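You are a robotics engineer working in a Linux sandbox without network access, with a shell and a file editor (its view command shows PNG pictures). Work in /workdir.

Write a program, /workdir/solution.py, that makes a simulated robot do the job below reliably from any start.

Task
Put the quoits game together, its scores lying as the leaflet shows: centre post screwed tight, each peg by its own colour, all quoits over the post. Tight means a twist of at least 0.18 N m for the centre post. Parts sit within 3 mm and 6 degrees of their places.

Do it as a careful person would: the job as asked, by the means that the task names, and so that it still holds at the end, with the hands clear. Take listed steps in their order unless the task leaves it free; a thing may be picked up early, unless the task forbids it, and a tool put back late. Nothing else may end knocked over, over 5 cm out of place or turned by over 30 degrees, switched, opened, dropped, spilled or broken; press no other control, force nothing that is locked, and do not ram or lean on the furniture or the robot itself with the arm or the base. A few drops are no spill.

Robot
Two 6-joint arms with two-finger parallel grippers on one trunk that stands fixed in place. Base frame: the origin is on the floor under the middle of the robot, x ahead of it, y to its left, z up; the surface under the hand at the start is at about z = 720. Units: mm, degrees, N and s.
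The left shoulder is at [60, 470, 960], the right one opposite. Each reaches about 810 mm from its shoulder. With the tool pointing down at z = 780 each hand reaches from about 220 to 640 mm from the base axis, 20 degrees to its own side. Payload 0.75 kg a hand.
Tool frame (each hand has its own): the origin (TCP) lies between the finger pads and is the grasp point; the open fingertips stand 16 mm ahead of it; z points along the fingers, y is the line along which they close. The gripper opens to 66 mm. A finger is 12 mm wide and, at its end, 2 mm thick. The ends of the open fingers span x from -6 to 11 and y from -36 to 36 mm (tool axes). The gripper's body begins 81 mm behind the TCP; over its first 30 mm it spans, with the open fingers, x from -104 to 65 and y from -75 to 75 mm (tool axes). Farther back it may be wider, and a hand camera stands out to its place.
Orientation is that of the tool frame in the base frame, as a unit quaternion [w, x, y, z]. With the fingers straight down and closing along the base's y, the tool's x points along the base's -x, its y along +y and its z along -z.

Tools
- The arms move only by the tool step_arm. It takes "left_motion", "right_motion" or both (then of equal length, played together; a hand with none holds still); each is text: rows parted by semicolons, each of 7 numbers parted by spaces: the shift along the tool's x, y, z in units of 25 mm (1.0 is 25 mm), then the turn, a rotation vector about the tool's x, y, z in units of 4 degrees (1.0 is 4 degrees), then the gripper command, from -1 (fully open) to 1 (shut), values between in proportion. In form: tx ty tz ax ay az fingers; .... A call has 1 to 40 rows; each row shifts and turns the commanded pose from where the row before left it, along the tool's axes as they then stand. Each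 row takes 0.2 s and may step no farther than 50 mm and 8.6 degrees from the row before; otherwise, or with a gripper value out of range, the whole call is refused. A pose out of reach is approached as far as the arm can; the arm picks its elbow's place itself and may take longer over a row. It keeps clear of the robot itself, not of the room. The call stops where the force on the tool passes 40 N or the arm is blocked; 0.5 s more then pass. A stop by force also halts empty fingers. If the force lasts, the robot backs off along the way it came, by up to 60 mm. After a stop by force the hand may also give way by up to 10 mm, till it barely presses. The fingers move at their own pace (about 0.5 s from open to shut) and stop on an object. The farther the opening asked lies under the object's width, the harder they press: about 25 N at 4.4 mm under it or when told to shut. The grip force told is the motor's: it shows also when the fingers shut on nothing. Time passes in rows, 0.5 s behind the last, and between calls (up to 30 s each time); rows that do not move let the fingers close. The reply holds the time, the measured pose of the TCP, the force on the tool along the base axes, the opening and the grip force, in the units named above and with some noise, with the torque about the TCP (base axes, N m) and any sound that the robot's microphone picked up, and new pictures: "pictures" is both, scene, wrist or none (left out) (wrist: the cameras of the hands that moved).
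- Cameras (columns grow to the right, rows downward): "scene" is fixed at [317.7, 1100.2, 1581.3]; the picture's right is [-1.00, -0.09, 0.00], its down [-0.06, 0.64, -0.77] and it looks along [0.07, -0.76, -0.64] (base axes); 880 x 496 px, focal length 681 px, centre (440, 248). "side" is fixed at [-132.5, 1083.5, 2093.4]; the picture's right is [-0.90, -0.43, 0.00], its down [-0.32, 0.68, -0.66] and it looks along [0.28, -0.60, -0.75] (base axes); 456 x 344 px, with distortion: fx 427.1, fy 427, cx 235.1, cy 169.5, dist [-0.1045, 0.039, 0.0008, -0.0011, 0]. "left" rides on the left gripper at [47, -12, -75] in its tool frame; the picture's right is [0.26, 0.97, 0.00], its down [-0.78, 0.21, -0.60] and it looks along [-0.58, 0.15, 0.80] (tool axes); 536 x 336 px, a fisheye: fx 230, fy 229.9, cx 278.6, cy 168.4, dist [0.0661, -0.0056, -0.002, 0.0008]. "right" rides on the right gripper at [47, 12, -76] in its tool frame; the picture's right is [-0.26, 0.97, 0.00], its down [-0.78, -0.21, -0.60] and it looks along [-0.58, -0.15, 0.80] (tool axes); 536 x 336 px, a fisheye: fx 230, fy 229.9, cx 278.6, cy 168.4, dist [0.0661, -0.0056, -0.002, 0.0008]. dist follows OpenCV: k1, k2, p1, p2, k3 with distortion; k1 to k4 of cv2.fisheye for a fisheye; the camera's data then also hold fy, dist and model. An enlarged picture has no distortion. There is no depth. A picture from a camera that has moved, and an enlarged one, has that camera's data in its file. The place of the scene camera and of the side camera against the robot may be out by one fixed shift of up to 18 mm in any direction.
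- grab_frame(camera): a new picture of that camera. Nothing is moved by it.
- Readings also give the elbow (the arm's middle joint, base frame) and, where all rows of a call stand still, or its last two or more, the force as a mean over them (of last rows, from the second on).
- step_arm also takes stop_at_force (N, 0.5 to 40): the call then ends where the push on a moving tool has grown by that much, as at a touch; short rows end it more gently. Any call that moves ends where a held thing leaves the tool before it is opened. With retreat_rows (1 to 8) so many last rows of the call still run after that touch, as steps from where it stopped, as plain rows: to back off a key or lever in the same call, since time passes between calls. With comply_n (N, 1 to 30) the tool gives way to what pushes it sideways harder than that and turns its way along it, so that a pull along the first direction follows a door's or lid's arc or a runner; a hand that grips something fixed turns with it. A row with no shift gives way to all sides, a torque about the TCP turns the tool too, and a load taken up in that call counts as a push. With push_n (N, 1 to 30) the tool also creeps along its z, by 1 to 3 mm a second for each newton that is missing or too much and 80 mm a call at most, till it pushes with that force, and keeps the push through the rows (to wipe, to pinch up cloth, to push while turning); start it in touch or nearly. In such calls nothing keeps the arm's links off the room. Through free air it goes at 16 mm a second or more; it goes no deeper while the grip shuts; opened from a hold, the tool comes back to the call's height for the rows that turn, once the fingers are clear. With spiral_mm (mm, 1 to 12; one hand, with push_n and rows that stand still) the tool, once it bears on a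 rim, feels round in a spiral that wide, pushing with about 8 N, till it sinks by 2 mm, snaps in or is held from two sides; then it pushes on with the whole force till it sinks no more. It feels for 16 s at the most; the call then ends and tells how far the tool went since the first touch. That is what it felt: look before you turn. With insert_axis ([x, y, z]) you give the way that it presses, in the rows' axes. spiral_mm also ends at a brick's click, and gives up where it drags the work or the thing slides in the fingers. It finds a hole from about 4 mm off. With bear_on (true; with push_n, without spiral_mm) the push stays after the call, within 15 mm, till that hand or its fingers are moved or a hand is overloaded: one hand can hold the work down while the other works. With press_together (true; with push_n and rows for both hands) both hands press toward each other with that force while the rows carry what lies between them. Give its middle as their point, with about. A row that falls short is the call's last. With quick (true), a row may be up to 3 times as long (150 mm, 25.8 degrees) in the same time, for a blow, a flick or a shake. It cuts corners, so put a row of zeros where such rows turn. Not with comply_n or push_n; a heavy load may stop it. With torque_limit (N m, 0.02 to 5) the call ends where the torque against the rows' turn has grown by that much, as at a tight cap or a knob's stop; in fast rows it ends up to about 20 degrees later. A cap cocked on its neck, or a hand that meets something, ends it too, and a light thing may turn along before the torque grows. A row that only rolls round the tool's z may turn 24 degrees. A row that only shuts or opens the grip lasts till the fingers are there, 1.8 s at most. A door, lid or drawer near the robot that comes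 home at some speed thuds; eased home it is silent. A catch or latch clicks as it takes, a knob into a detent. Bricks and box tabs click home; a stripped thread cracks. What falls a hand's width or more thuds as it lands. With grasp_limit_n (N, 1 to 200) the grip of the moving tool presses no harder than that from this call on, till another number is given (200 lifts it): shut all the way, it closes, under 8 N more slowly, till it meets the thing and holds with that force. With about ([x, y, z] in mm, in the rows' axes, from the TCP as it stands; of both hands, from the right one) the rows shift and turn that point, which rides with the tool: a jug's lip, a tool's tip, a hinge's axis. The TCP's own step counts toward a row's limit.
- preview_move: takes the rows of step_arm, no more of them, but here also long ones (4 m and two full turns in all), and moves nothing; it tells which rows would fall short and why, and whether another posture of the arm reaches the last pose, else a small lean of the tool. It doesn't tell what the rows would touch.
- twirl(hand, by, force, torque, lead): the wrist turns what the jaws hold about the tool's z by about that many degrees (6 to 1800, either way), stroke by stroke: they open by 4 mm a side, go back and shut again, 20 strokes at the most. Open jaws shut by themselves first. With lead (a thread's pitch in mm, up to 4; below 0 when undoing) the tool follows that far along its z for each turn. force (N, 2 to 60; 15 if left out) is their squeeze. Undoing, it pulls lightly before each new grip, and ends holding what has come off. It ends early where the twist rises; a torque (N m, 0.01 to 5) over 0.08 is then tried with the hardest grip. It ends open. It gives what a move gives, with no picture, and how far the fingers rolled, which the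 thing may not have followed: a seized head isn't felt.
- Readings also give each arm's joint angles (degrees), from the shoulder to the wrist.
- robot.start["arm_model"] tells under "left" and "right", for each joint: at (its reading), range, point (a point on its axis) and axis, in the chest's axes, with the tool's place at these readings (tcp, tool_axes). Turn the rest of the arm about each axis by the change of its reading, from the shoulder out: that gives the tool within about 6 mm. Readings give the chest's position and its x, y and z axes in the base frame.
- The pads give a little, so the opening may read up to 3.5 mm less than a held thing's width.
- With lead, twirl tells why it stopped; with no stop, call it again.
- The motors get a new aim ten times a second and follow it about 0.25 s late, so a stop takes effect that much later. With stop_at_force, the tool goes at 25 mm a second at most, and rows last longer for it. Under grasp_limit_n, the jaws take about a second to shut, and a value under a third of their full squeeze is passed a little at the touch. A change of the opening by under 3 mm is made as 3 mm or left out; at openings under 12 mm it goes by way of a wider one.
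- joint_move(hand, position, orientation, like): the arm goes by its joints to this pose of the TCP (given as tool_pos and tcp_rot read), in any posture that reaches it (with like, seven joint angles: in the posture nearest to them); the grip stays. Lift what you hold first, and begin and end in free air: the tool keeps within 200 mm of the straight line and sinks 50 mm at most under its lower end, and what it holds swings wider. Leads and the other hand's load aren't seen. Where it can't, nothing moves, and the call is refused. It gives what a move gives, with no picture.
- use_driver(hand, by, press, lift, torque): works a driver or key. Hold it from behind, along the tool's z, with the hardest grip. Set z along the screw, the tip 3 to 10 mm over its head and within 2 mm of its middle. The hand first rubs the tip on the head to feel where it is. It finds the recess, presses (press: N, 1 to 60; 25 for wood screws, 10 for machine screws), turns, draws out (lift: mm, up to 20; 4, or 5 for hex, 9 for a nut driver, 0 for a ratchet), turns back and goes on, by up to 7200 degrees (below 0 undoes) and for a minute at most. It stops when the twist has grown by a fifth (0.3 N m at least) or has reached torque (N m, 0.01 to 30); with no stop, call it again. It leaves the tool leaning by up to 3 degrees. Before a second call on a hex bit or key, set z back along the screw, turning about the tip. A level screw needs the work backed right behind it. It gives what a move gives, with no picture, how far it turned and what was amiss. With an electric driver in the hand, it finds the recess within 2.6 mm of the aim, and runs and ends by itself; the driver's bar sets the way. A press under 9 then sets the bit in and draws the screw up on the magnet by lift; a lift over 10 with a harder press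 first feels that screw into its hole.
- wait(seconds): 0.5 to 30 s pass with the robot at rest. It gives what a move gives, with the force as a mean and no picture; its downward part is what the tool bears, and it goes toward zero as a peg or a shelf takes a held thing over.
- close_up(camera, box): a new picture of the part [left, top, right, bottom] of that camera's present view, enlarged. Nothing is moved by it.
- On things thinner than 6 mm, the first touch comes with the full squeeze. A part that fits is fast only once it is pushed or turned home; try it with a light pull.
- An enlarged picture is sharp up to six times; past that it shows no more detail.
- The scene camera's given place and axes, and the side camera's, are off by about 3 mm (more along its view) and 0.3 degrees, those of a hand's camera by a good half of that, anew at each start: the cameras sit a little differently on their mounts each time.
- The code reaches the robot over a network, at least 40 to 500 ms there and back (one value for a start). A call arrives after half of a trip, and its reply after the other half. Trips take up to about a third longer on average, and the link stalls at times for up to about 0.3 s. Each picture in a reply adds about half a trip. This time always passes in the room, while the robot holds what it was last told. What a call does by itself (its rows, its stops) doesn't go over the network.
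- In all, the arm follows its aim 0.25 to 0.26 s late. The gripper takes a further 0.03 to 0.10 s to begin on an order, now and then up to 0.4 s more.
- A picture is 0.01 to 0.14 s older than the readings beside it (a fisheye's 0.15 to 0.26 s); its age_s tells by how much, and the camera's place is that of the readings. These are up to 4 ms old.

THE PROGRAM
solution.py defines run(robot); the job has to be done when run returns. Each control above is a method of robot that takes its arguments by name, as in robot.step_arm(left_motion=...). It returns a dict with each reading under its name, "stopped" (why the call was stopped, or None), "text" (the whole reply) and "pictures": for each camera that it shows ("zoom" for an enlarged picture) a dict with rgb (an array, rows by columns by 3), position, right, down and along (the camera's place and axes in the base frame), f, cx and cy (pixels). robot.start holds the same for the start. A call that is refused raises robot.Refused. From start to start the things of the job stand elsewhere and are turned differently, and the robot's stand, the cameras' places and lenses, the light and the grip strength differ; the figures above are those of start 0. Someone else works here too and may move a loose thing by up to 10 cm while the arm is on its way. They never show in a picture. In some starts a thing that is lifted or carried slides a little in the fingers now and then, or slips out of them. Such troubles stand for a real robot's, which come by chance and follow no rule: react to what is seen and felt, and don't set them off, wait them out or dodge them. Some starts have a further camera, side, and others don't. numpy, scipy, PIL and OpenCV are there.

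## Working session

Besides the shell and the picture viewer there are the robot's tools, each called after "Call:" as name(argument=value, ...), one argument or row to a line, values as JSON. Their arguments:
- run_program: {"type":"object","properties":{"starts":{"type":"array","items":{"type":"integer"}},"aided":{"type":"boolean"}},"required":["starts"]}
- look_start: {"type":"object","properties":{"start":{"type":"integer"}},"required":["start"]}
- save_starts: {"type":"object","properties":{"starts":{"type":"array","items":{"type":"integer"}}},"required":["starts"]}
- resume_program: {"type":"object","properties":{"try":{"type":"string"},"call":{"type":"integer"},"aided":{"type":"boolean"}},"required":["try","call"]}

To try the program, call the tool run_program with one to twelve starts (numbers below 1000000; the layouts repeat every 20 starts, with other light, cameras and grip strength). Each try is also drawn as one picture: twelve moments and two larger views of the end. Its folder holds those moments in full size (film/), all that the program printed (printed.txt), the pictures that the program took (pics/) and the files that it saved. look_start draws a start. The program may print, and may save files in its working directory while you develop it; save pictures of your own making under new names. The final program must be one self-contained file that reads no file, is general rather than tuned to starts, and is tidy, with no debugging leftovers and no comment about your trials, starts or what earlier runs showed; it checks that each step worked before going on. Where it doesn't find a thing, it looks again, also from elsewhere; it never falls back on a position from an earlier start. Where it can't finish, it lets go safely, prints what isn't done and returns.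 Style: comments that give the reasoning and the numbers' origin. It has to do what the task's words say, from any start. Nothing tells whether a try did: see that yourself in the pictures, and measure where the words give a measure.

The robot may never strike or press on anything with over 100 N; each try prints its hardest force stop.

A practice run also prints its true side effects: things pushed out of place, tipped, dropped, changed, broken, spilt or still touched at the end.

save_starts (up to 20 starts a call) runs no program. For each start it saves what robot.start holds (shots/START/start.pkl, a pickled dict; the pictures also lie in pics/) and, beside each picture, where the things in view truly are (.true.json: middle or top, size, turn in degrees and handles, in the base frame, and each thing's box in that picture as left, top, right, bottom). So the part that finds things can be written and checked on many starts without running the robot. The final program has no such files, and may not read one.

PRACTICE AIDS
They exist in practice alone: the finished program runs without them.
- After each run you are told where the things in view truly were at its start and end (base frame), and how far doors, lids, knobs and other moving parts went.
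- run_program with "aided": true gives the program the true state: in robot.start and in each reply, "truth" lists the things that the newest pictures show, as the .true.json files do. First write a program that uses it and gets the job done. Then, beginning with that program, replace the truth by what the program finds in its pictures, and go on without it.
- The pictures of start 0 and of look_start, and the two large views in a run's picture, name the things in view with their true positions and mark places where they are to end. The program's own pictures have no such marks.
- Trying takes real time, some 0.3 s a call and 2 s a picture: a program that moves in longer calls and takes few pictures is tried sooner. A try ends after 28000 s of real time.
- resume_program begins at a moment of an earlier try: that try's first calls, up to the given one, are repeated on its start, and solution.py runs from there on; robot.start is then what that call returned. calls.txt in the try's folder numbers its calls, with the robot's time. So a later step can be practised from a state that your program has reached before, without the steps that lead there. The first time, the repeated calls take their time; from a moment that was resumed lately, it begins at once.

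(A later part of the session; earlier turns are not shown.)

View /workdir/v/a.png

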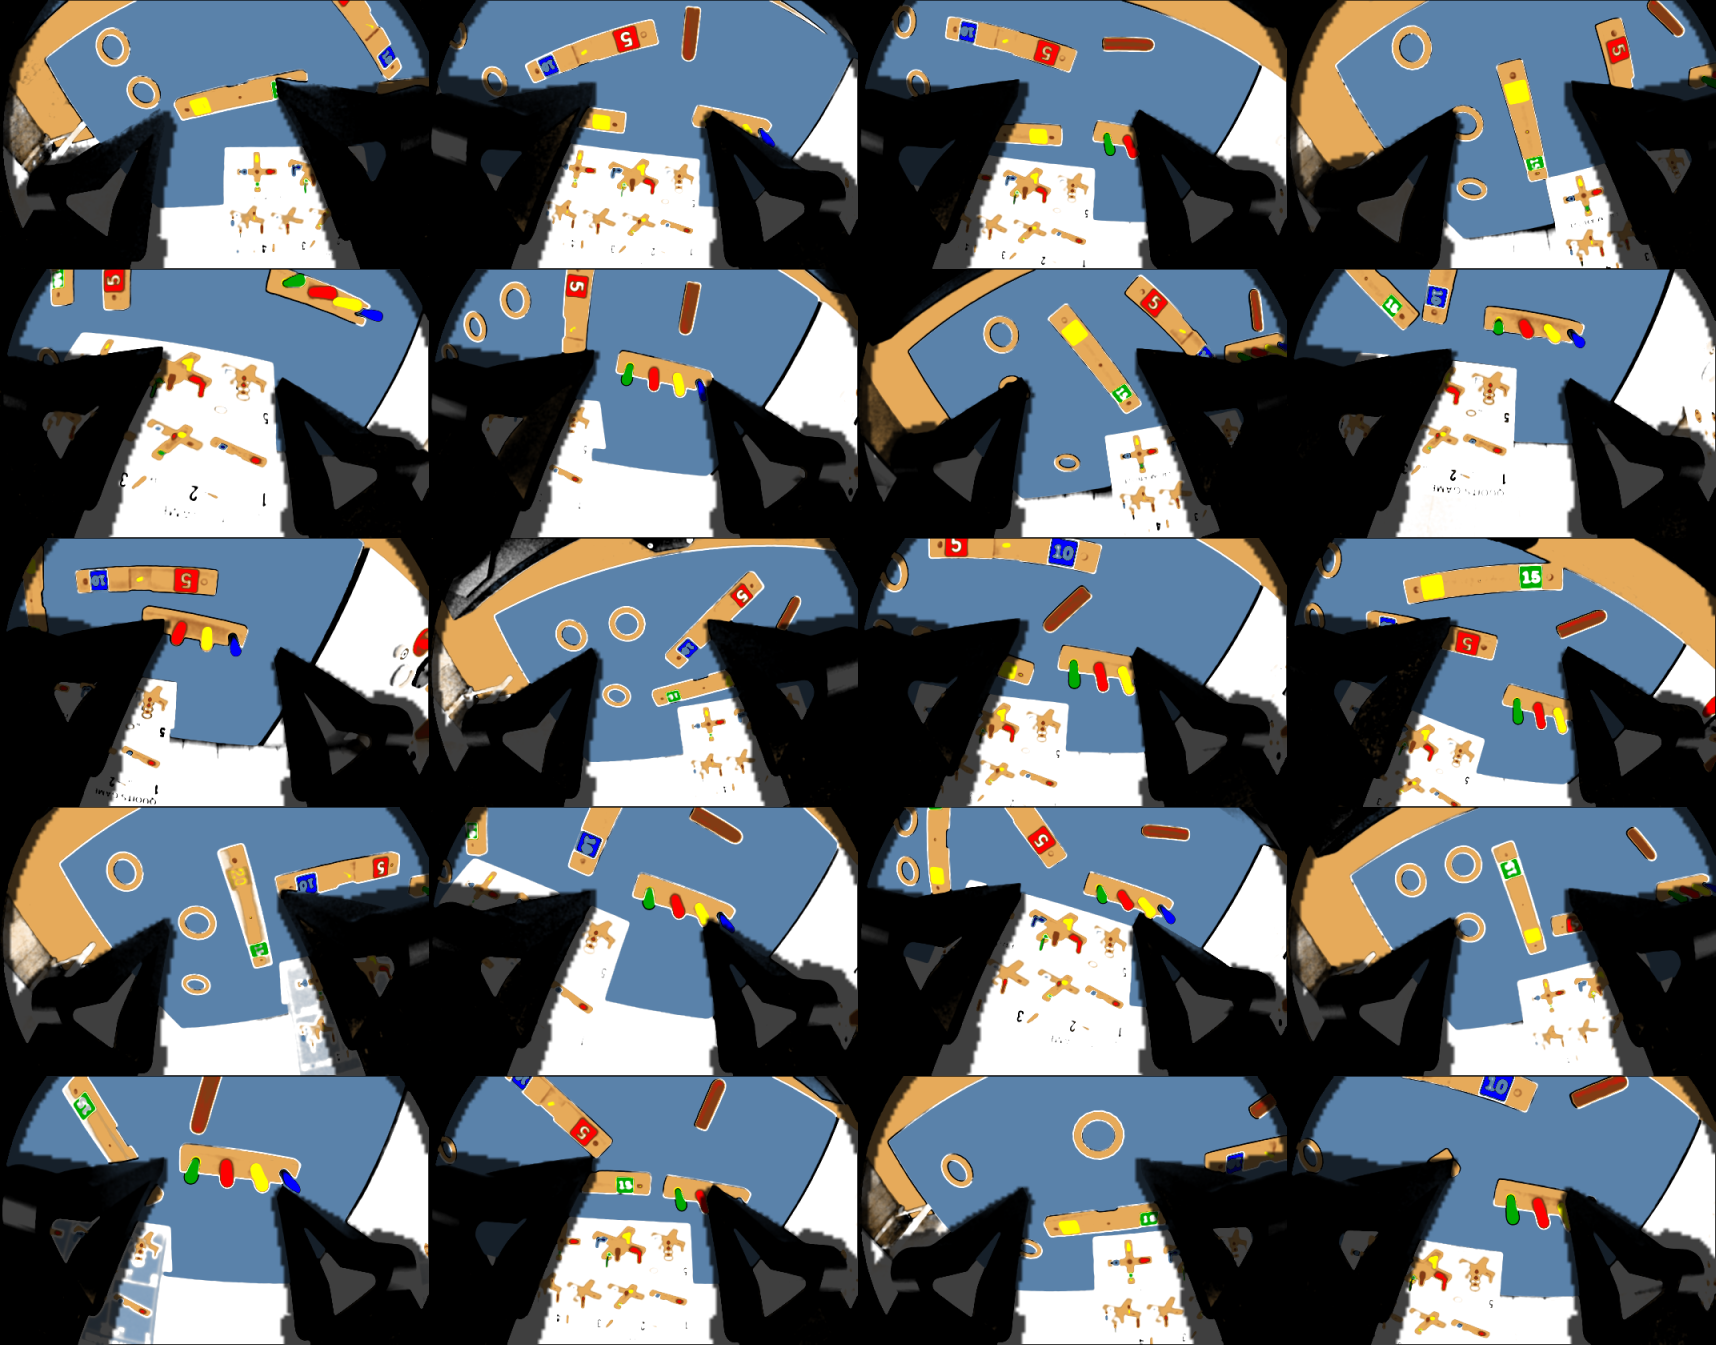

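```bash
cd /workdir && ls -la . parts src runs v | head -100 && cat parts/p1_geometry.py
```

```text
.:
total 40
drwxr-xr-x  9 agent agent 4096 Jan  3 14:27 .
drwxr-xr-x 22 root  root  4096 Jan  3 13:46 ..
drwxr-xr-x  2 agent agent 4096 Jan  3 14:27 parts
drwxr-xr-x  2 agent agent 4096 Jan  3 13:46 pics
drwxr-xr-x  7 agent agent 4096 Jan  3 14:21 runs
drwxr-xr-x 22 agent agent 4096 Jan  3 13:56 shots
-rw-r--r--  1 agent agent 1872 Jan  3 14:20 solution.py
drwxr-xr-x  3 agent agent 4096 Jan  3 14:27 src
drwxr-xr-x  3 agent agent 4096 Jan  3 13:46 start0
drwxr-xr-x  2 agent agent 4096 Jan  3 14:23 v

parts:
total 40
drwxr-xr-x 2 agent agent  4096 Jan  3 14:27 .
drwxr-xr-x 9 agent agent  4096 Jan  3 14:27 ..
-rw-r--r-- 1 agent agent  4650 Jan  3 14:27 p1_geometry.py
-rw-r--r-- 1 agent agent 11000 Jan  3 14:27 p2_shapes.py
-rw-r--r-- 1 agent agent 11195 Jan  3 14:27 p3_vision.py

runs:
total 28
drwxr-xr-x 7 agent agent 4096 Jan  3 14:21 .
drwxr-xr-x 9 agent agent 4096 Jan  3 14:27 ..
drwxr-xr-x 4 agent agent 4096 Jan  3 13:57 002_start2
drwxr-xr-x 4 agent agent 4096 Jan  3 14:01 003_start2
drwxr-xr-x 4 agent agent 4096 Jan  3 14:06 004_start0
drwxr-xr-x 4 agent agent 4096 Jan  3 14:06 004_start5
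drwxr-xr-x 4 agent agent 4096 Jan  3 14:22 005_start3

src:
total 44
drwxr-xr-x 3 agent agent 4096 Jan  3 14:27 .
drwxr-xr-x 9 agent agent 4096 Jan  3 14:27 ..
drwxr-xr-x 2 agent agent 4096 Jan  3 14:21 __pycache__
-rw-r--r-- 1 agent agent  733 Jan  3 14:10 cam.py
-rw-r--r-- 1 agent agent  601 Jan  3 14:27 core.py
-rw-r--r-- 1 agent agent  551 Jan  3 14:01 dv.py
-rw-r--r-- 1 agent agent 1655 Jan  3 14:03 kin.py
-rw-r--r-- 1 agent agent  773 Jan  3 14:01 mont.py
-rw-r--r-- 1 agent agent 1674 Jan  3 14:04 mot.py
-rw-r--r-- 1 agent agent 5153 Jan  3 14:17 vis0.py

v:
total 14980
drwxr-xr-x 2 agent agent    4096 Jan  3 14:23 .
drwxr-xr-x 9 agent agent    4096 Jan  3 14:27 ..
-rw-r--r-- 1 agent agent 1173934 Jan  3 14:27 a.png
-rw-r--r-- 1 agent agent 1104966 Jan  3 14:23 b.png
-rw-r--r-- 1 agent agent 2590543 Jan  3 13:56 m0.png
-rw-r--r-- 1 agent agent 2721594 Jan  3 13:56 m12.png
-rw-r--r-- 1 agent agent 2793432 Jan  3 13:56 m16.png
-rw-r--r-- 1 agent agent 2440170 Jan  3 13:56 m4.png
-rw-r--r-- 1 agent agent 2497528 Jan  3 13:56 m8.png
import itertools

import cv2
import numpy as np
from scipy.spatial import ConvexHull
from scipy.spatial.transform import Rotation

# ---------------------------------------------------------------------------------------------
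# Poses and arm kinematics. Poses are 4 x 4 matrices, lengths are mm and angles degrees.
# ---------------------------------------------------------------------------------------------

UP = np.array([0.0, 0.0, 1.0])


def rot(vector):
    return cv2.Rodrigues(np.radians(np.asarray(vector, float)))[0]


def rotvec(R):
    """Rotation vector of R. The short formula loses its axis near a half turn."""
    v = np.array([R[2, 1] - R[1, 2], R[0, 2] - R[2, 0], R[1, 0] - R[0, 1]]) / 2
    sine, cosine = np.linalg.norm(v), (np.trace(R) - 1) / 2
    if cosine < -0.9:
        return Rotation.from_matrix(R).as_rotvec(degrees=True)
    return np.degrees(v * (np.arctan2(sine, cosine) / sine if sine > 1e-9 else 1.0))


def rx(angle):
    return rot((angle, 0, 0))


def ry(angle):
    return rot((0, angle, 0))


def rz(angle):
    return rot((0, 0, angle))


def pose(R=np.eye(3), p=(0, 0, 0)):
    T = np.eye(4)
    T[:3, :3], T[:3, 3] = R, p
    return T


def shift(x=0.0, y=0.0, z=0.0):
    return pose(p=(x, y, z))


def inv(T):
    return pose(T[:3, :3].T, -T[:3, :3].T @ T[:3, 3])


def apply(T, points):
    return np.asarray(points) @ T[:3, :3].T + T[:3, 3]


def twist(six):
    return pose(rot(six[3:]), six[:3])


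def untwist(T):
    return np.concatenate([T[:3, 3], rotvec(T[:3, :3])])


def unit(v):
    return v / (np.linalg.norm(v, axis=-1, keepdims=True) + 1e-12)


def heading(v):
    return np.degrees(np.arctan2(v[1], v[0]))


def wrap(angle):
    return (angle + 180) % 360 - 180


def angle_between(a, b):
    return np.degrees(np.arccos(np.clip(unit(a) @ unit(b), -1, 1)))


def turn_onto(a, b):
    """The least rotation that takes direction a to direction b."""
    return rot(unit(np.cross(a, b)) * angle_between(a, b))


def looking_down(yaw, lean=0.0, cant=0.0):
    """Tool axes with the fingers down and the hand camera looking toward yaw. The fingers lean
    toward yaw by lean, and sideways (about the tool's x) by cant."""
    return rz(yaw) @ ry(-lean) @ np.diag([-1.0, 1.0, -1.0]) @ rx(cant)


class Kinematics:
    """Closed form for one arm: waist, shoulder, elbow and a spherical wrist, elbow up."""

    TOOL_IN_LINK = np.array([[0, 0, 1], [0, 1, 0], [-1, 0, 0.0]])

    def __init__(self, model, chest):
        points, at = np.array(model["point"]), model["at"]
        upper = points[3] - points[1]
        self.shoulder = points[1] + chest
        self.side = np.sign(model["axis"][0][2])  # the left arm's waist and rolls count backward
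        self.upper = np.linalg.norm(upper)
        self.fore = np.linalg.norm(points[5] - points[3])
        self.hand = np.linalg.norm(model["tcp"] - points[5])
        forward = rz(self.side * at[0])[:, 0]
        self.crank = np.degrees(np.arctan2(upper @ forward, upper[2])) - at[1]
        self.low, self.high = np.delete(model["range"], 2, axis=0).T  # the third joint is a dummy
        self.stretch = self.upper + self.fore

    def forward(self, q):
        waist = rz(self.side * q[0])
        fore = waist @ ry(q[1] + q[2] - 90)
        hand = fore @ rx(self.side * q[3]) @ ry(q[4]) @ rx(self.side * q[5])
        p = (self.shoulder + waist @ ry(q[1] + self.crank)[:, 2] * self.upper
             + fore[:, 0] * self.fore + hand[:, 0] * self.hand)
        return pose(hand @ self.TOOL_IN_LINK, p)

    def wrist(self, T):
        """The wrist's centre, from the shoulder."""
        return T[:3, 3] - self.hand * T[:3, 2] - self.shoulder

    def inverse(self, T, spare=0.1):
        """Joint angles for T. A wrist beyond the arm's stretch less spare is drawn in to that."""
        w = self.wrist(T)
        d = min(np.linalg.norm(w), self.stretch - spare)
        a, b = self.upper, self.fore
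        azimuth = heading(w)
        rise = np.degrees(np.arctan2(np.hypot(w[0], w[1]), w[2])
                          - np.arccos(np.clip((a * a + d * d - b * b) / (2 * a * d), -1, 1)))
        bend = np.degrees(np.arccos(np.clip((d * d - a * a - b * b) / (2 * a * b), -1, 1)))
        M = (rz(azimuth) @ ry(rise + bend - 90)).T @ T[:3, :3] @ self.TOOL_IN_LINK.T
        roll, pitch, spin = np.degrees([np.arctan2(M[1, 0], -M[2, 0]),
                                        np.arccos(np.clip(M[0, 0], -1, 1)),
                                        np.arctan2(M[0, 1], M[0, 2])])
        return np.array([self.side * azimuth, rise - self.crank, bend + self.crank,
                         self.side * roll, pitch, self.side * spin])
```

```bash
cd /workdir && cat parts/p2_shapes.py
```

```text
# ---------------------------------------------------------------------------------------------
# Shapes of the kit and of the gripper, measured in enlarged pictures.
# ---------------------------------------------------------------------------------------------

BAR_HALF, BAR_WIDTH, BAR_HEIGHT = 140.0, 44.0, 24.0
NOTCH_HALF = 22.6        # the half-lap joint leaves 0.6 mm a side
STUD_TOP = 38.0          # over the table; the stud is an M8 bolt
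STUD_PITCH = 1.25
HOLE_AT, HOLE_RADIUS = 118.0, 7.5
LABEL_FROM, LABEL_TO = 66.0, 106.0
POST_RADIUS, POST_LENGTH = 13.0, 103.0
PEG_RADIUS, PEG_LENGTH, TENON_RADIUS, TENON_LENGTH = 10.0, 86.0, 7.0, 15.0
RING_RADIUS, ROPE_RADIUS = 34.0, 7.0
RACK_HALF = 105.0
LEAFLET_HALF, LEAFLET_DEPTH, LEAFLET_HEIGHT = 210.0, 193.0, 265.0
FINGERTIP = 16.0         # ahead of the TCP
FULL_OPENING = 66.0
COLOURS = ("red", "blue", "green", "yellow")

# What lies on the inner side of an edge: a colour, or a step in brightness.
KINDS = ("table", "paper", "wood", "post") + COLOURS + ("lighter", "darker")
NO_EDGE = -1


class Shape:
    """Edge samples to match with pictures, and convex solids for hiding and for clearance.

    A sample lies between two faces. It is an outline where just one of them faces the camera,
    and a crease or a printed mark where both do; each case has its own kind or none."""

    def __init__(self):
        self.rows, self.solids, self.cloud = [], [], np.zeros((0, 3))

    def add(self, points, along, normal1, normal2, inward, outline=None, crease=None, twin=(0, 0, 0)):
        """twin leads to a parallel edge that blurs into this one when the two are seen close."""
        kinds = [KINDS.index(k) if k else NO_EDGE for k in (outline, crease)]
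        columns = (points, along, normal1, normal2, inward, twin, kinds)
        self.rows.append(np.hstack([np.broadcast_to(c, (len(points), np.shape(c)[-1])) for c in columns]))

    def line(self, a, b, *faces, step=4.0, **kinds):
        a, b = np.array(a, float), np.array(b, float)
        length = np.linalg.norm(b - a)
        s = np.linspace(1.5, length - 1.5, max(2, int(length / step)))  # corners are rounded by blur
        self.add(a + s[:, None] * unit(b - a), unit(b - a), *faces, **kinds)

    def hole(self, x, radius):
        a = np.linspace(0, 2 * np.pi, int(2.6 * radius), endpoint=False)
        out = np.column_stack([np.cos(a), np.sin(a), 0 * a])
        self.add(out * radius + (x, 0, BAR_HEIGHT), np.cross(UP, out), UP, UP, -out, crease="darker")

    def revolve(self, profile, kind, sides=48):
        """A surface of revolution about z; profile is (r, z) points with the solid on their left."""
        profile = np.array(profile, float)
        half = np.pi / sides

        def ring(r, z, turn=0.0):
            a = np.arange(sides) * 2 * half + turn
            return np.column_stack([r * np.cos(a), r * np.sin(a), np.full(sides, z)])

        steps = np.diff(profile, axis=0)
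        normals = unit(steps[:, ::-1] * (1, -1))
        for i, (step, normal) in enumerate(zip(steps, normals)):
            count = max(1, round(np.linalg.norm(step) / 3))
            for s in (np.arange(count) + 0.5) / count:
                self.add(ring(*profile[i] + s * step), unit(ring(*step)), ring(*normal, -half),
                         ring(*normal, half), -ring(*normal), outline=kind)
            if i:
                self.add(ring(*profile[i], half), np.cross(UP, ring(1, 0, half)), ring(*normals[i - 1], half),
                         ring(*normal, half), -unit(ring(*normals[i - 1] + normal, half)), outline=kind)

    def solid(self, corners, spacing=12.0):
        """Adds the convex hull of the corners, and points on its faces at about that spacing."""
        corners = np.array(corners, float)
        hull = ConvexHull(corners)
        self.solids.append(np.unique(hull.equations.round(6), axis=0))
        points = []
        for a, b, c in corners[hull.simplices]:
            n = int(max(np.linalg.norm(d) for d in (a - b, b - c, c - a)) * 2 / spacing) + 1
            i, j = np.array([(i, j) for i in range(n + 1) for j in range(n + 1 - i)]).T / n
            points.append(a + i[:, None] * (b - a) + j[:, None] * (c - a))
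        points = np.vstack(points)
        points = points[np.unique(np.floor(points / spacing), axis=0, return_index=True)[1]]
        self.cloud = np.vstack([self.cloud, corners, points])

    def box(self, xs, ys, zs, **options):
        self.solid(list(itertools.product(xs, ys, zs)), **options)

    def drum(self, radius, z0, z1):
        a = np.arange(12) * np.pi / 6
        r = radius * 1.02  # a twelve-sided prism that straddles the circle
        self.solid([(r * np.cos(t), r * np.sin(t), z) for t in a for z in (z0, z1)])

    def done(self):
        self.samples = np.vstack(self.rows) if self.rows else np.zeros((0, 20))
        self.middle = (self.cloud.min(0) + self.cloud.max(0)) / 2
        self.size = np.linalg.norm(self.cloud - self.middle, axis=1).max()
        return self

    def edges(self, eye):
        """The edges seen from eye: points, tangents, inward directions, twins and kinds."""
        s = self.samples
        view = eye - s[:, :3]
        front1, front2 = (s[:, 6:9] * view).sum(1) > 0, (s[:, 9:12] * view).sum(1) > 0
        kinds = np.where(front1 & front2, s[:, 19], np.where(front1 | front2, s[:, 18], NO_EDGE)).astype(int)
        keep = kinds != NO_EDGE
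        s, view = s[keep], view[keep]
        across = unit(np.cross(s[:, 3:6], view))
        across *= np.where((across * s[:, 12:15]).sum(1) < 0, -1, 1)[:, None]
        return s[:, :3], s[:, 3:6], across, s[:, 15:18] * front2[keep, None], kinds[keep]


def plank(shape, half, top_spans, foot_spans):
    """Outline of a wooden plank lying on z = 0, its long edges only within the given spans."""
    y, z = BAR_WIDTH / 2, BAR_HEIGHT
    for sign in (-1, 1):
        side, end = np.array([0.0, sign, 0]), np.array([sign, 0.0, 0])
        tops = [((a, sign * y), (b, sign * y), side) for a, b in top_spans]
        feet = [((a, sign * y), (b, sign * y), side) for a, b in foot_spans]
        tip = [((sign * half, -y), (sign * half, y), end)]
        for a, b, face in tops + tip:
            shape.line((*a, z), (*b, z), UP, face, -face, outline="wood", crease="lighter", twin=-z * UP)
        for a, b, face in feet + tip:
            shape.line((*a, 0), (*b, 0), -UP, face, UP, outline="wood", twin=z * UP)


def bar_shape(lower, colours):
    """A cross bar along x, with colours[0] on its -x arm. The lower one is notched from above."""
    shape, y, z = Shape(), BAR_WIDTH / 2, BAR_HEIGHT
    inner = [(-LABEL_FROM, -NOTCH_HALF), (NOTCH_HALF, LABEL_FROM)] if lower else [(-LABEL_FROM, LABEL_FROM)]
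    arms = [(-BAR_HALF, -NOTCH_HALF), (NOTCH_HALF, BAR_HALF)]
    # Beside a label only 2 mm of wood show, too little for a clean edge.
    plank(shape, BAR_HALF, inner + [(-BAR_HALF, -LABEL_TO), (LABEL_TO, BAR_HALF)], arms)
    for sign, colour, arm in zip((-1, 1), colours, arms):
        out = np.array([sign, 0.0, 0])
        shape.hole(sign * HOLE_AT, HOLE_RADIUS)
        for x, inward in ((LABEL_FROM, out), (LABEL_TO, -out)):
            shape.line((sign * x, 2 - y, z), (sign * x, y - 2, z), UP, UP, inward, crease=colour, step=2.5)
        shape.box(arm, (-y, y), (0, z))
    if lower:
        shape.box((-NOTCH_HALF, NOTCH_HALF), (-y, y), (0, z / 2))
        shape.drum(4, z / 2, STUD_TOP)
    else:
        shape.box((-NOTCH_HALF, NOTCH_HALF), (-y, y), (z / 2, z))
        shape.hole(0, 4.8)
    return shape.done()


def rack_shape():
    shape, span = Shape(), [(-RACK_HALF, RACK_HALF)]
    plank(shape, RACK_HALF, span, span)
    shape.box(span[0], (-BAR_WIDTH / 2, BAR_WIDTH / 2), (0, BAR_HEIGHT))
    return shape.done()


def dome(radius, top):
    a = np.radians([0, 22, 45, 68, 90])
    return list(zip(radius * np.cos(a), top - radius + radius * np.sin(a)))


def post_shape():
    """z runs from the flat end, which has the nut, to the dome."""
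    shape = Shape()
    shape.revolve([(0, 0), (POST_RADIUS, 0)] + dome(POST_RADIUS, POST_LENGTH), "post")
    shape.drum(POST_RADIUS, 0, POST_LENGTH)
    return shape.done()


def peg_shape(colour):
    """z runs from the tenon's end to the dome."""
    shape = Shape()
    shape.revolve([(0, TENON_LENGTH), (PEG_RADIUS, TENON_LENGTH)] + dome(PEG_RADIUS, PEG_LENGTH), colour)
    shape.drum(PEG_RADIUS, TENON_LENGTH, PEG_LENGTH)
    shape.drum(TENON_RADIUS, 0, TENON_LENGTH)
    return shape.done()


def ring_shape():
    """A quoit about z, centred. The twisted strands show a mean outline 0.6 mm within their crests."""
    shape, a, r = Shape(), np.radians(np.arange(0, 391, 30)), ROPE_RADIUS - 0.6
    shape.revolve(list(zip(RING_RADIUS + r * np.cos(a), r * np.sin(a))), "wood")
    shape.drum(RING_RADIUS + ROPE_RADIUS, -ROPE_RADIUS, ROPE_RADIUS)
    return shape.done()


def leaflet_shape():
    """The origin is the middle of the sheet's lower edge; the sheet leans back along +x."""
    shape, top = Shape(), np.array([LEAFLET_DEPTH, 0, LEAFLET_HEIGHT])
    face, side = unit(np.cross(top, (0, 1, 0))), np.array([0.0, LEAFLET_HALF, 0])
    shape.line(-side, side, face, face, top, crease="paper", step=8)
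    for end in (-side, side):
        shape.line(end, end + 0.5 * top, face, face, -end, crease="paper", step=8)
    shape.solid([end + p for end in (-side, side) for p in (0 * top, top, top * (1, 0, 0))], spacing=60)
    return shape.done()


# A finger is a wedge. At its tip and then per mm back from it: its -x side, its +x side, and its
# inner and outer faces (counted outward from half the opening).
FINGER_AT_TIP = np.array([-5.0, 5.0, 0.0, 1.3])
FINGER_SLOPES = np.array([-0.27, 0.27, 0.06, 0.36])


def gripper_shape(opening):
    """The gripper in its tool frame. Only the finger ends have edges: they locate the camera."""
    shape = Shape()
    for sign in (-1, 1):
        def corners(back):
            x0, x1, inner, outer = FINGER_AT_TIP + back * FINGER_SLOPES
            return np.array([(x, sign * (opening / 2 + y), FINGERTIP - back) for x in (x0, x1) for y in (inner, outer)])

        tip, mid, out = corners(0), corners(30), np.array([0.0, sign, 0])
        facing = np.array([1.0, 0, -1])  # toward the camera
        shape.line(tip[3], corners(22)[3], facing, facing, (-1, -sign, 0), crease="darker", step=1.5)
        shape.line(tip[0], tip[2], facing, facing, out - UP, crease="darker", step=1.2)
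        shape.line(tip[0], mid[0], facing, facing, out + (1, 0, 0), crease="darker", step=1.5)
        shape.solid(np.vstack([tip, corners(62)]), spacing=8)
        shape.box((-29, 29), sign * (opening / 2 + np.array([3, 26])), (-81, -46))
    shape.box((-38, 34), (-76, 76), (-115, -81), spacing=14)     # rails
    shape.box((30, 65), (-24, 24), (-90, -63), spacing=14)       # hand camera, on either side
    shape.box((-115, -38), (-24, 24), (-147, -95), spacing=20)   # bracket opposite the camera
    shape.box((-36, 36), (-36, 36), (-235, -115), spacing=24)    # wrist
    return shape.done()
```

```bash
cd /workdir && cat parts/p3_vision.py && cat src/core.py src/dv.py src/mont.py src/mot.py
```

```text
# ---------------------------------------------------------------------------------------------
# Reading a hand camera's picture.
# ---------------------------------------------------------------------------------------------

def ramp(value, zero, one):
    return np.clip((value - zero) / (one - zero), 0, 1)


def sample(image, pixels):
    """Bilinear look-up at any array of pixels; zero outside the picture."""
    flat = pixels.reshape(-1, 2).astype(np.float32)
    rows = -(-len(flat) // 4096)  # cv2.remap takes at most 32767 a side
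    grid = np.resize(flat, (rows, min(len(flat), 4096), 2))
    values = cv2.remap(image, grid, None, cv2.INTER_LINEAR, borderMode=cv2.BORDER_CONSTANT)
    return values.reshape(-1, *image.shape[2:])[:len(flat)].reshape(pixels.shape[:-1] + image.shape[2:])


def blocked(eye, points, planes, margin):
    """Which sight lines from eye to the points pass through a convex solid grown by margin."""
    start = planes[:, :3] @ eye + planes[:, 3] - margin
    rate = (points - eye) @ planes[:, :3].T
    crossing = -start / np.where(abs(rate) < 1e-9, 1e-9, rate)
    enter = np.where(rate < 0, crossing, 0).max(1)
    leave = np.where(rate >= 0, crossing, 1).min(1)
    return np.maximum(enter, 0) < np.minimum(leave, 1)


def camera_pose(data):
    u, _, v = np.linalg.svd(np.column_stack([data["right"], data["down"], data["along"]]))
    return pose(u @ v, data["position"])


class Picture:
    """One picture, with a map for each colour of the kit and a map of where it shows the room."""

    TABLE_TINT = np.array([-0.14, 0.08])  # log(R/G), log(B/G) of the table under neutral light

    def __init__(self, data):
        self.focal = np.array([data["f"], data.get("fy", data["f"])])
        self.centre = np.array([data["cx"], data["cy"]]) - 0.5
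        self.fisheye = data["dist"] if data.get("model") == "fisheye" else None
        self.image = cv2.GaussianBlur(data["rgb"].astype(np.float32), (0, 0), 0.8)
        self.clear = np.ones(self.image.shape[:2], np.float32)

    def project(self, points):
        z = points[..., 2]
        if self.fisheye is None:
            gain = 1 / np.maximum(z, 1e-3)
        else:
            r = np.hypot(points[..., 0], points[..., 1]) + 1e-9
            angle = np.arctan2(r, z)
            a2, k = np.minimum(angle ** 2, 2.0), self.fisheye
            gain = angle * (1 + a2 * (k[0] + a2 * (k[1] + a2 * (k[2] + a2 * k[3])))) / r
        return points[..., :2] * gain[..., None] * self.focal + self.centre

    def rays(self, pixels):
        flat = (pixels - self.centre) / self.focal
        if self.fisheye is None:
            return unit(np.concatenate([flat, np.ones_like(flat[..., :1])], -1))
        angles = np.linspace(0, 1.4, 200)
        radii = (self.project(np.column_stack([np.sin(angles), 0 * angles, np.cos(angles)]))[:, 0]
                 - self.centre[0]) / self.focal[0]
        angle = np.interp(np.linalg.norm(flat, axis=-1, keepdims=True), radii, angles)
        return np.concatenate([unit(flat) * np.sin(angle), np.cos(angle)], -1)

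    def mask(self, tool, fingers):
        """Marks the fingers (tool: their frame in the camera's) and the lens's black rim."""
        height, width = self.clear.shape
        grid = np.stack(np.meshgrid(np.arange(1.5, width, 4), np.arange(1.5, height, 4)), -1)
        rays = self.rays(grid).reshape(-1, 3)
        hidden = rays[:, 2] < np.cos(np.radians(62))
        for planes in fingers:
            hidden |= blocked(inv(tool)[:3, 3], apply(inv(tool), rays * 200), planes, 0.8)
        small = (~hidden).reshape(grid.shape[:2]).astype(np.float32)
        self.clear = cv2.erode(cv2.resize(small, (width, height)), np.ones((3, 3)), borderValue=0)

    def classify(self, tint):
        """Makes the colour maps and returns the table's tint, from which they all are counted:
        that takes out the camera's colour cast. The limits lie midway between the kit's colours."""
        logs = np.log(cv2.GaussianBlur(self.image, (0, 0), 0.7) + 6)
        chroma = logs[..., [0, 2]] - logs[..., [1]]
        light = self.image.max(2)
        some = chroma[::4, ::4][(self.clear[::4, ::4] > 0.9) & (light[::4, ::4] > 60)]
        for _ in range(5):
            near = some[np.linalg.norm(some - tint, axis=1) < 0.11]
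            if len(near) > 300:
                tint = np.clip(np.median(near, axis=0), self.TABLE_TINT - 0.14, self.TABLE_TINT + 0.14)
        a, b = np.moveaxis(chroma - tint, 2, 0)
        warm = ramp(a - b, 0.44, 0.60)
        maps = {
            "table": ramp(np.hypot(a, b), 0.19, 0.11) * ramp(light, 35, 55),
            "paper": ramp(a - b, 0.12, 0.22) * ramp(a - b, 0.62, 0.5) * ramp(light, 85, 115),
            "wood": warm * ramp(a, 0.05, 0.15) * ramp(a, 0.75, 0.6) * ramp(b, -0.95, -0.75),
            "post": warm * ramp(a, 0.40, 0.50) * ramp(a, 1.0, 0.85) * ramp(b, -0.9, -0.75),
            "red": ramp(a, 0.60, 0.76),
            "blue": ramp(b - a, 0.22, 0.36),
            "green": ramp(a, -0.1, -0.22) * ramp(b, -0.2, -0.35),
            "yellow": ramp(b + 0.6 * a, -0.42, -0.54) * ramp(a, -0.1, 0.05),
        }
        self.maps = [maps[kind].astype(np.float32) for kind in KINDS[:-2]]
        self.grey = self.image.mean(2) + 4
        return tint

    def contrast(self, kind, inside, outside):
        """How well pairs of pixels show an edge of that kind between them, from 0 to 1."""
        if kind < len(self.maps):
            return sample(self.maps[kind], inside) * (1 - sample(self.maps[kind], outside))
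        ratio = (sample(self.grey, inside) + 1) / (sample(self.grey, outside) + 1)
        return ramp(ratio, 1.04, 1.16) if KINDS[kind] == "lighter" else ramp(ratio, 0.85, 0.65)

    def agreement(self, shape, M, moves, gap):
        """How well the shape at M (in the camera's frame), shifted by each of the moves, lies on
        its colours, tested gap mm to both sides of its edges. Each colour counts alike, so that
        the labels tell the bars' ends apart. Hidden edges count as a quarter."""
        points, _, across, _, kinds = shape.edges(inv(M)[:3, 3])
        total, groups = np.zeros(len(moves)), [k for k in set(kinds) if k < len(self.maps)]
        for kind in groups:
            chosen = np.flatnonzero(kinds == kind)
            chosen = chosen[::len(chosen) // 40 + 1]
            inside, outside = (self.project(apply(M, points[chosen] + d * across[chosen]) + moves[:, None])
                               for d in (gap, -gap))
            known = sample(self.clear, inside) * sample(self.clear, outside)
            total += (known * self.contrast(kind, inside, outside) + (1 - known) * 0.25).mean(1)
        return total / max(len(groups), 1)

    def trace(self, shape, M, reach, visible):
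        """Seeks each edge of the shape at M up to reach pixels to its sides. Returns the number of
        samples in view and, for those found: point, pixel, normal in the picture and kind."""
        points, along, across, twins, kinds = shape.edges(inv(M)[:3, 3])
        pixels = self.project(apply(M, points))
        tangent = unit(self.project(apply(M, points + 0.3 * along)) - pixels)
        normal = tangent[:, ::-1] * (1, -1)
        normal *= np.sign(((self.project(apply(M, points + 0.3 * across)) - pixels) * normal).sum(1))[:, None]
        apart = abs(((self.project(apply(M, points + twins)) - pixels) * normal).sum(1))
        keep = ((apart == 0) | (apart > 3.5)) & visible(points, pixels)
        if not keep.any():
            return 0, points[keep], pixels[keep], normal[keep], kinds[keep]
        points, pixels, tangent, normal, kinds = (v[keep] for v in (points, pixels, tangent, normal, kinds))
        steps = np.arange(-reach - 1, reach + 1.01, 0.5)
        across_edge = pixels[:, None] + steps[:, None] * normal[:, None]
        profile = sum(sample(self.image, across_edge + d * tangent[:, None]) for d in (-1, 0, 1)) / 3
        slope = np.linalg.norm(profile[:, 2:] - profile[:, :-2], axis=2)
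        before, here, after = slope[:, :-2], slope[:, 1:-1], slope[:, 2:]
        merit = here * (here >= before) * (here > after) * (here > 5) * np.exp(-0.5 * (steps[2:-2] / (reach + 1)) ** 2)
        for kind in set(kinds):  # 2.5 px from an edge even a soft lens shows the true colour
            rows = kinds == kind
            at, side = across_edge[rows, 2:-2], 2.5 * normal[rows, None]
            merit[rows] *= ramp(self.contrast(kind, at + side, at - side), 0.2, 0.6)
        best = np.arange(len(merit)), merit.argmax(1)
        bend = np.minimum(before[best] - 2 * here[best] + after[best], -1e-6)
        offset = steps[2:-2][best[1]] + 0.25 * (before[best] - after[best]) / bend
        found = merit[best] > 0
        return len(points), points[found], (pixels + offset[:, None] * normal)[found], normal[found], kinds[found]

    def fit(self, shape, M, spread, visible, reaches):
        """Refines the pose M, known with the covariance spread, on the picture's edges.

        Each kind of edge may be displaced as a whole (blur and glare do that). A sample is taken
        to be good to 0.7 px, several times its noise, as neighbours share their errors. Returns
        the pose, the normal equations (H, g) of the picture alone for a twist of that pose, the
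        number of samples that fit, and the number in view; or None."""
        guess, bias = M, np.zeros(len(KINDS))
        prior = np.zeros((6 + len(KINDS),) * 2)
        prior[:6, :6], prior[6:, 6:] = np.linalg.inv(spread), np.eye(len(KINDS)) / 0.35 ** 2
        nudges = [twist(0.01 * e) for e in np.eye(6)]
        for reach in reaches:
            in_view, points, pixels, normal, kinds = self.trace(shape, M, reach, visible)
            if len(points) < 12:
                return None
            for limit in np.maximum(0.6, reach / np.array([2.0, 3.0, 4.0])):
                base, *moved = [((self.project(apply(T, points)) - pixels) * normal).sum(1)
                                for T in [M] + [M @ nudge for nudge in nudges]]
                J = np.column_stack([(m - base) / 0.01 for m in moved] + [np.eye(len(KINDS))[kinds]])
                miss = base + bias[kinds]
                weight = 1 / (1 + (miss / limit) ** 2) ** 2 / 0.7 ** 2
                H, g = J.T @ (J * weight[:, None]), J.T @ (weight * miss)
                step = -np.linalg.solve(H + prior, g + prior @ np.concatenate([untwist(inv(guess) @ M), bias]))
                M, bias = M @ twist(step[:6]), bias + step[6:]
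        g = g + H @ step
        mix = H[:6, 6:] @ np.linalg.inv(H[6:, 6:] + prior[6:, 6:])
        return (M, H[:6, :6] - mix @ H[6:, :6], g[:6] - mix @ (g[6:] + prior[6:, 6:] @ bias),
                int((abs(miss) < 1.0).sum()), in_view)

    def blobs(self, kind, least=12):
        """Rays to the middles of the patches of one colour, the largest first."""
        patches = ((self.maps[KINDS.index(kind)] * self.clear) > 0.5).astype(np.uint8)
        patches = cv2.morphologyEx(patches, cv2.MORPH_OPEN, np.ones((3, 3)))
        _, _, stats, middles = cv2.connectedComponentsWithStats(patches)
        order = [i for i in np.argsort(-stats[:, cv2.CC_STAT_AREA]) if i and stats[i, cv2.CC_STAT_AREA] >= least]
        return self.rays(middles[order])


import glob
exec(''.join(open(f).read() for f in sorted(glob.glob('/workdir/parts/p*.py'))))
np.set_printoptions(precision=2,suppress=True,linewidth=200)
PAL=dict(table=(170,130,90),paper=(255,255,255),wood=(90,170,230),post=(20,60,130),red=(0,0,255),blue=(255,0,0),green=(0,170,0),yellow=(0,255,255))
def classimg(p):
    o=np.zeros(p.image.shape,'f4')
    for k,m in zip(KINDS,p.maps): o=o*(1-m[...,None])+m[...,None]*np.array(PAL[k])
    return (o*(0.25+0.75*p.clear[...,None])).astype('u1')
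def readT(r,h): return pose(Rotation.from_quat(np.roll(r[h+'_tcp_rot'],-1)).as_matrix(),r[h+'_tool_pos'])
import json,cv2,numpy as np,pickle,glob
def load(path):
    p=json.load(open(path.replace('.png','.json')))
    for k in ('position','right','down','along','dist'):
        if k in p: p[k]=np.array(p[k])
    p['rgb']=cv2.imread(path)[:,:,::-1].copy()
    return p
def truth(i):
    T={}
    for f in glob.glob(f'/workdir/shots/{i}/pics/*.true.json'):
        for t in json.load(open(f))['things']:
            T[(t['name'],tuple(t['centre']))]=t
    return list(T.values())
def start(i): return pickle.load(open(f'/workdir/shots/{i}/start.pkl','rb'))
import sys,cv2,numpy as np
def mont(files,out,cols=2,scale=1.0,label=True):
    ims=[cv2.imread(f) if isinstance(f,str) else f for f in files]
    ims=[cv2.resize(i,None,fx=scale,fy=scale,interpolation=cv2.INTER_AREA if scale<1 else cv2.INTER_CUBIC) if scale!=1 else i.copy() for i in ims]
    H=max(i.shape[0] for i in ims);W=max(i.shape[1] for i in ims)
    rows=(len(ims)+cols-1)//cols
    o=np.zeros((rows*H,cols*W,3),np.uint8)
    for k,i in enumerate(ims):
        if label and isinstance(files[k],str): cv2.putText(i,files[k].split('/')[-1][:-4],(4,16),0,0.5,(0,255,255),1)
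        o[k//cols*H:k//cols*H+i.shape[0],k%cols*W:k%cols*W+i.shape[1]]=i
    cv2.imwrite(out,o)
if __name__=='__main__':
    mont(sys.argv[4:],sys.argv[1],int(sys.argv[2]),float(sys.argv[3]))
from kin import *
import pickle
np.set_printoptions(precision=2,suppress=True,linewidth=200)
def down(yaw,tilt=0):
    # tool pointing down, camera looking along yaw; tilt leans the fingers toward yaw
    return rz(yaw)@ry(-tilt)@np.diag([-1.,1,-1])
def rows_between(A,B,mm=35,deg=7):
    D=inv(A)@B; v=rotvec(D[:3,:3]); n=int(max(1,np.ceil(np.linalg.norm(D[:3,3])/mm),np.ceil(np.linalg.norm(v)/deg)))
    return [A@pose(rot(v*k/n),D[:3,3]*k/n) for k in range(1,n+1)]
class Arm:
    def __init__(s,robot,h,log):
        s.robot=robot;s.h=h;s.r=robot.start;s.cmd=read(s.r,h);s.grip=-1;s.log=log
    @property
    def T(s): return read(s.r,s.h)
    def play(s,poses,**k):
        rows=[];A=s.cmd
        for B in poses:
            D=inv(A)@B;A=B
            rows.append(' '.join('%.4f'%x for x in [*D[:3,3]/25,*rotvec(D[:3,:3])/4,s.grip]))
        for i in range(0,len(rows),40):
            s.r=s.robot.step_arm(**{s.h+'_motion':'; '.join(rows[i:i+40])},**k)
            if s.r['stopped']:
                print('STOP',s.r['stopped']); s.cmd=s.T; return s.r
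        s.cmd=A
        return s.r
    def dither(s,T,amps):
        q=ik(s.h,T); d=np.array([.6,1,-1,.7,.6,1.2])
        return [fk(s.h,q+a*d) for a in amps]+[T]
    def go(s,T,amps=None,**k):
        P=rows_between(s.cmd,T,k.pop('mm',35),k.pop('deg',7))
        if amps: P+=s.dither(T,amps)
        return s.play(P,**k)
    def err(s): return s.cmd[:3,3]-s.T[:3,3], ik(s.h,s.cmd)-ik(s.h,s.T)
    def snap(s,tag=''):
        r=s.robot.grab_frame(camera=s.h)
        s.log.append(dict(h=s.h,tag=tag,r={k:v for k,v in s.r.items() if k!='pictures'},cmd=s.cmd,pic=r['pictures'][s.h]))
        return r['pictures'][s.h]
```

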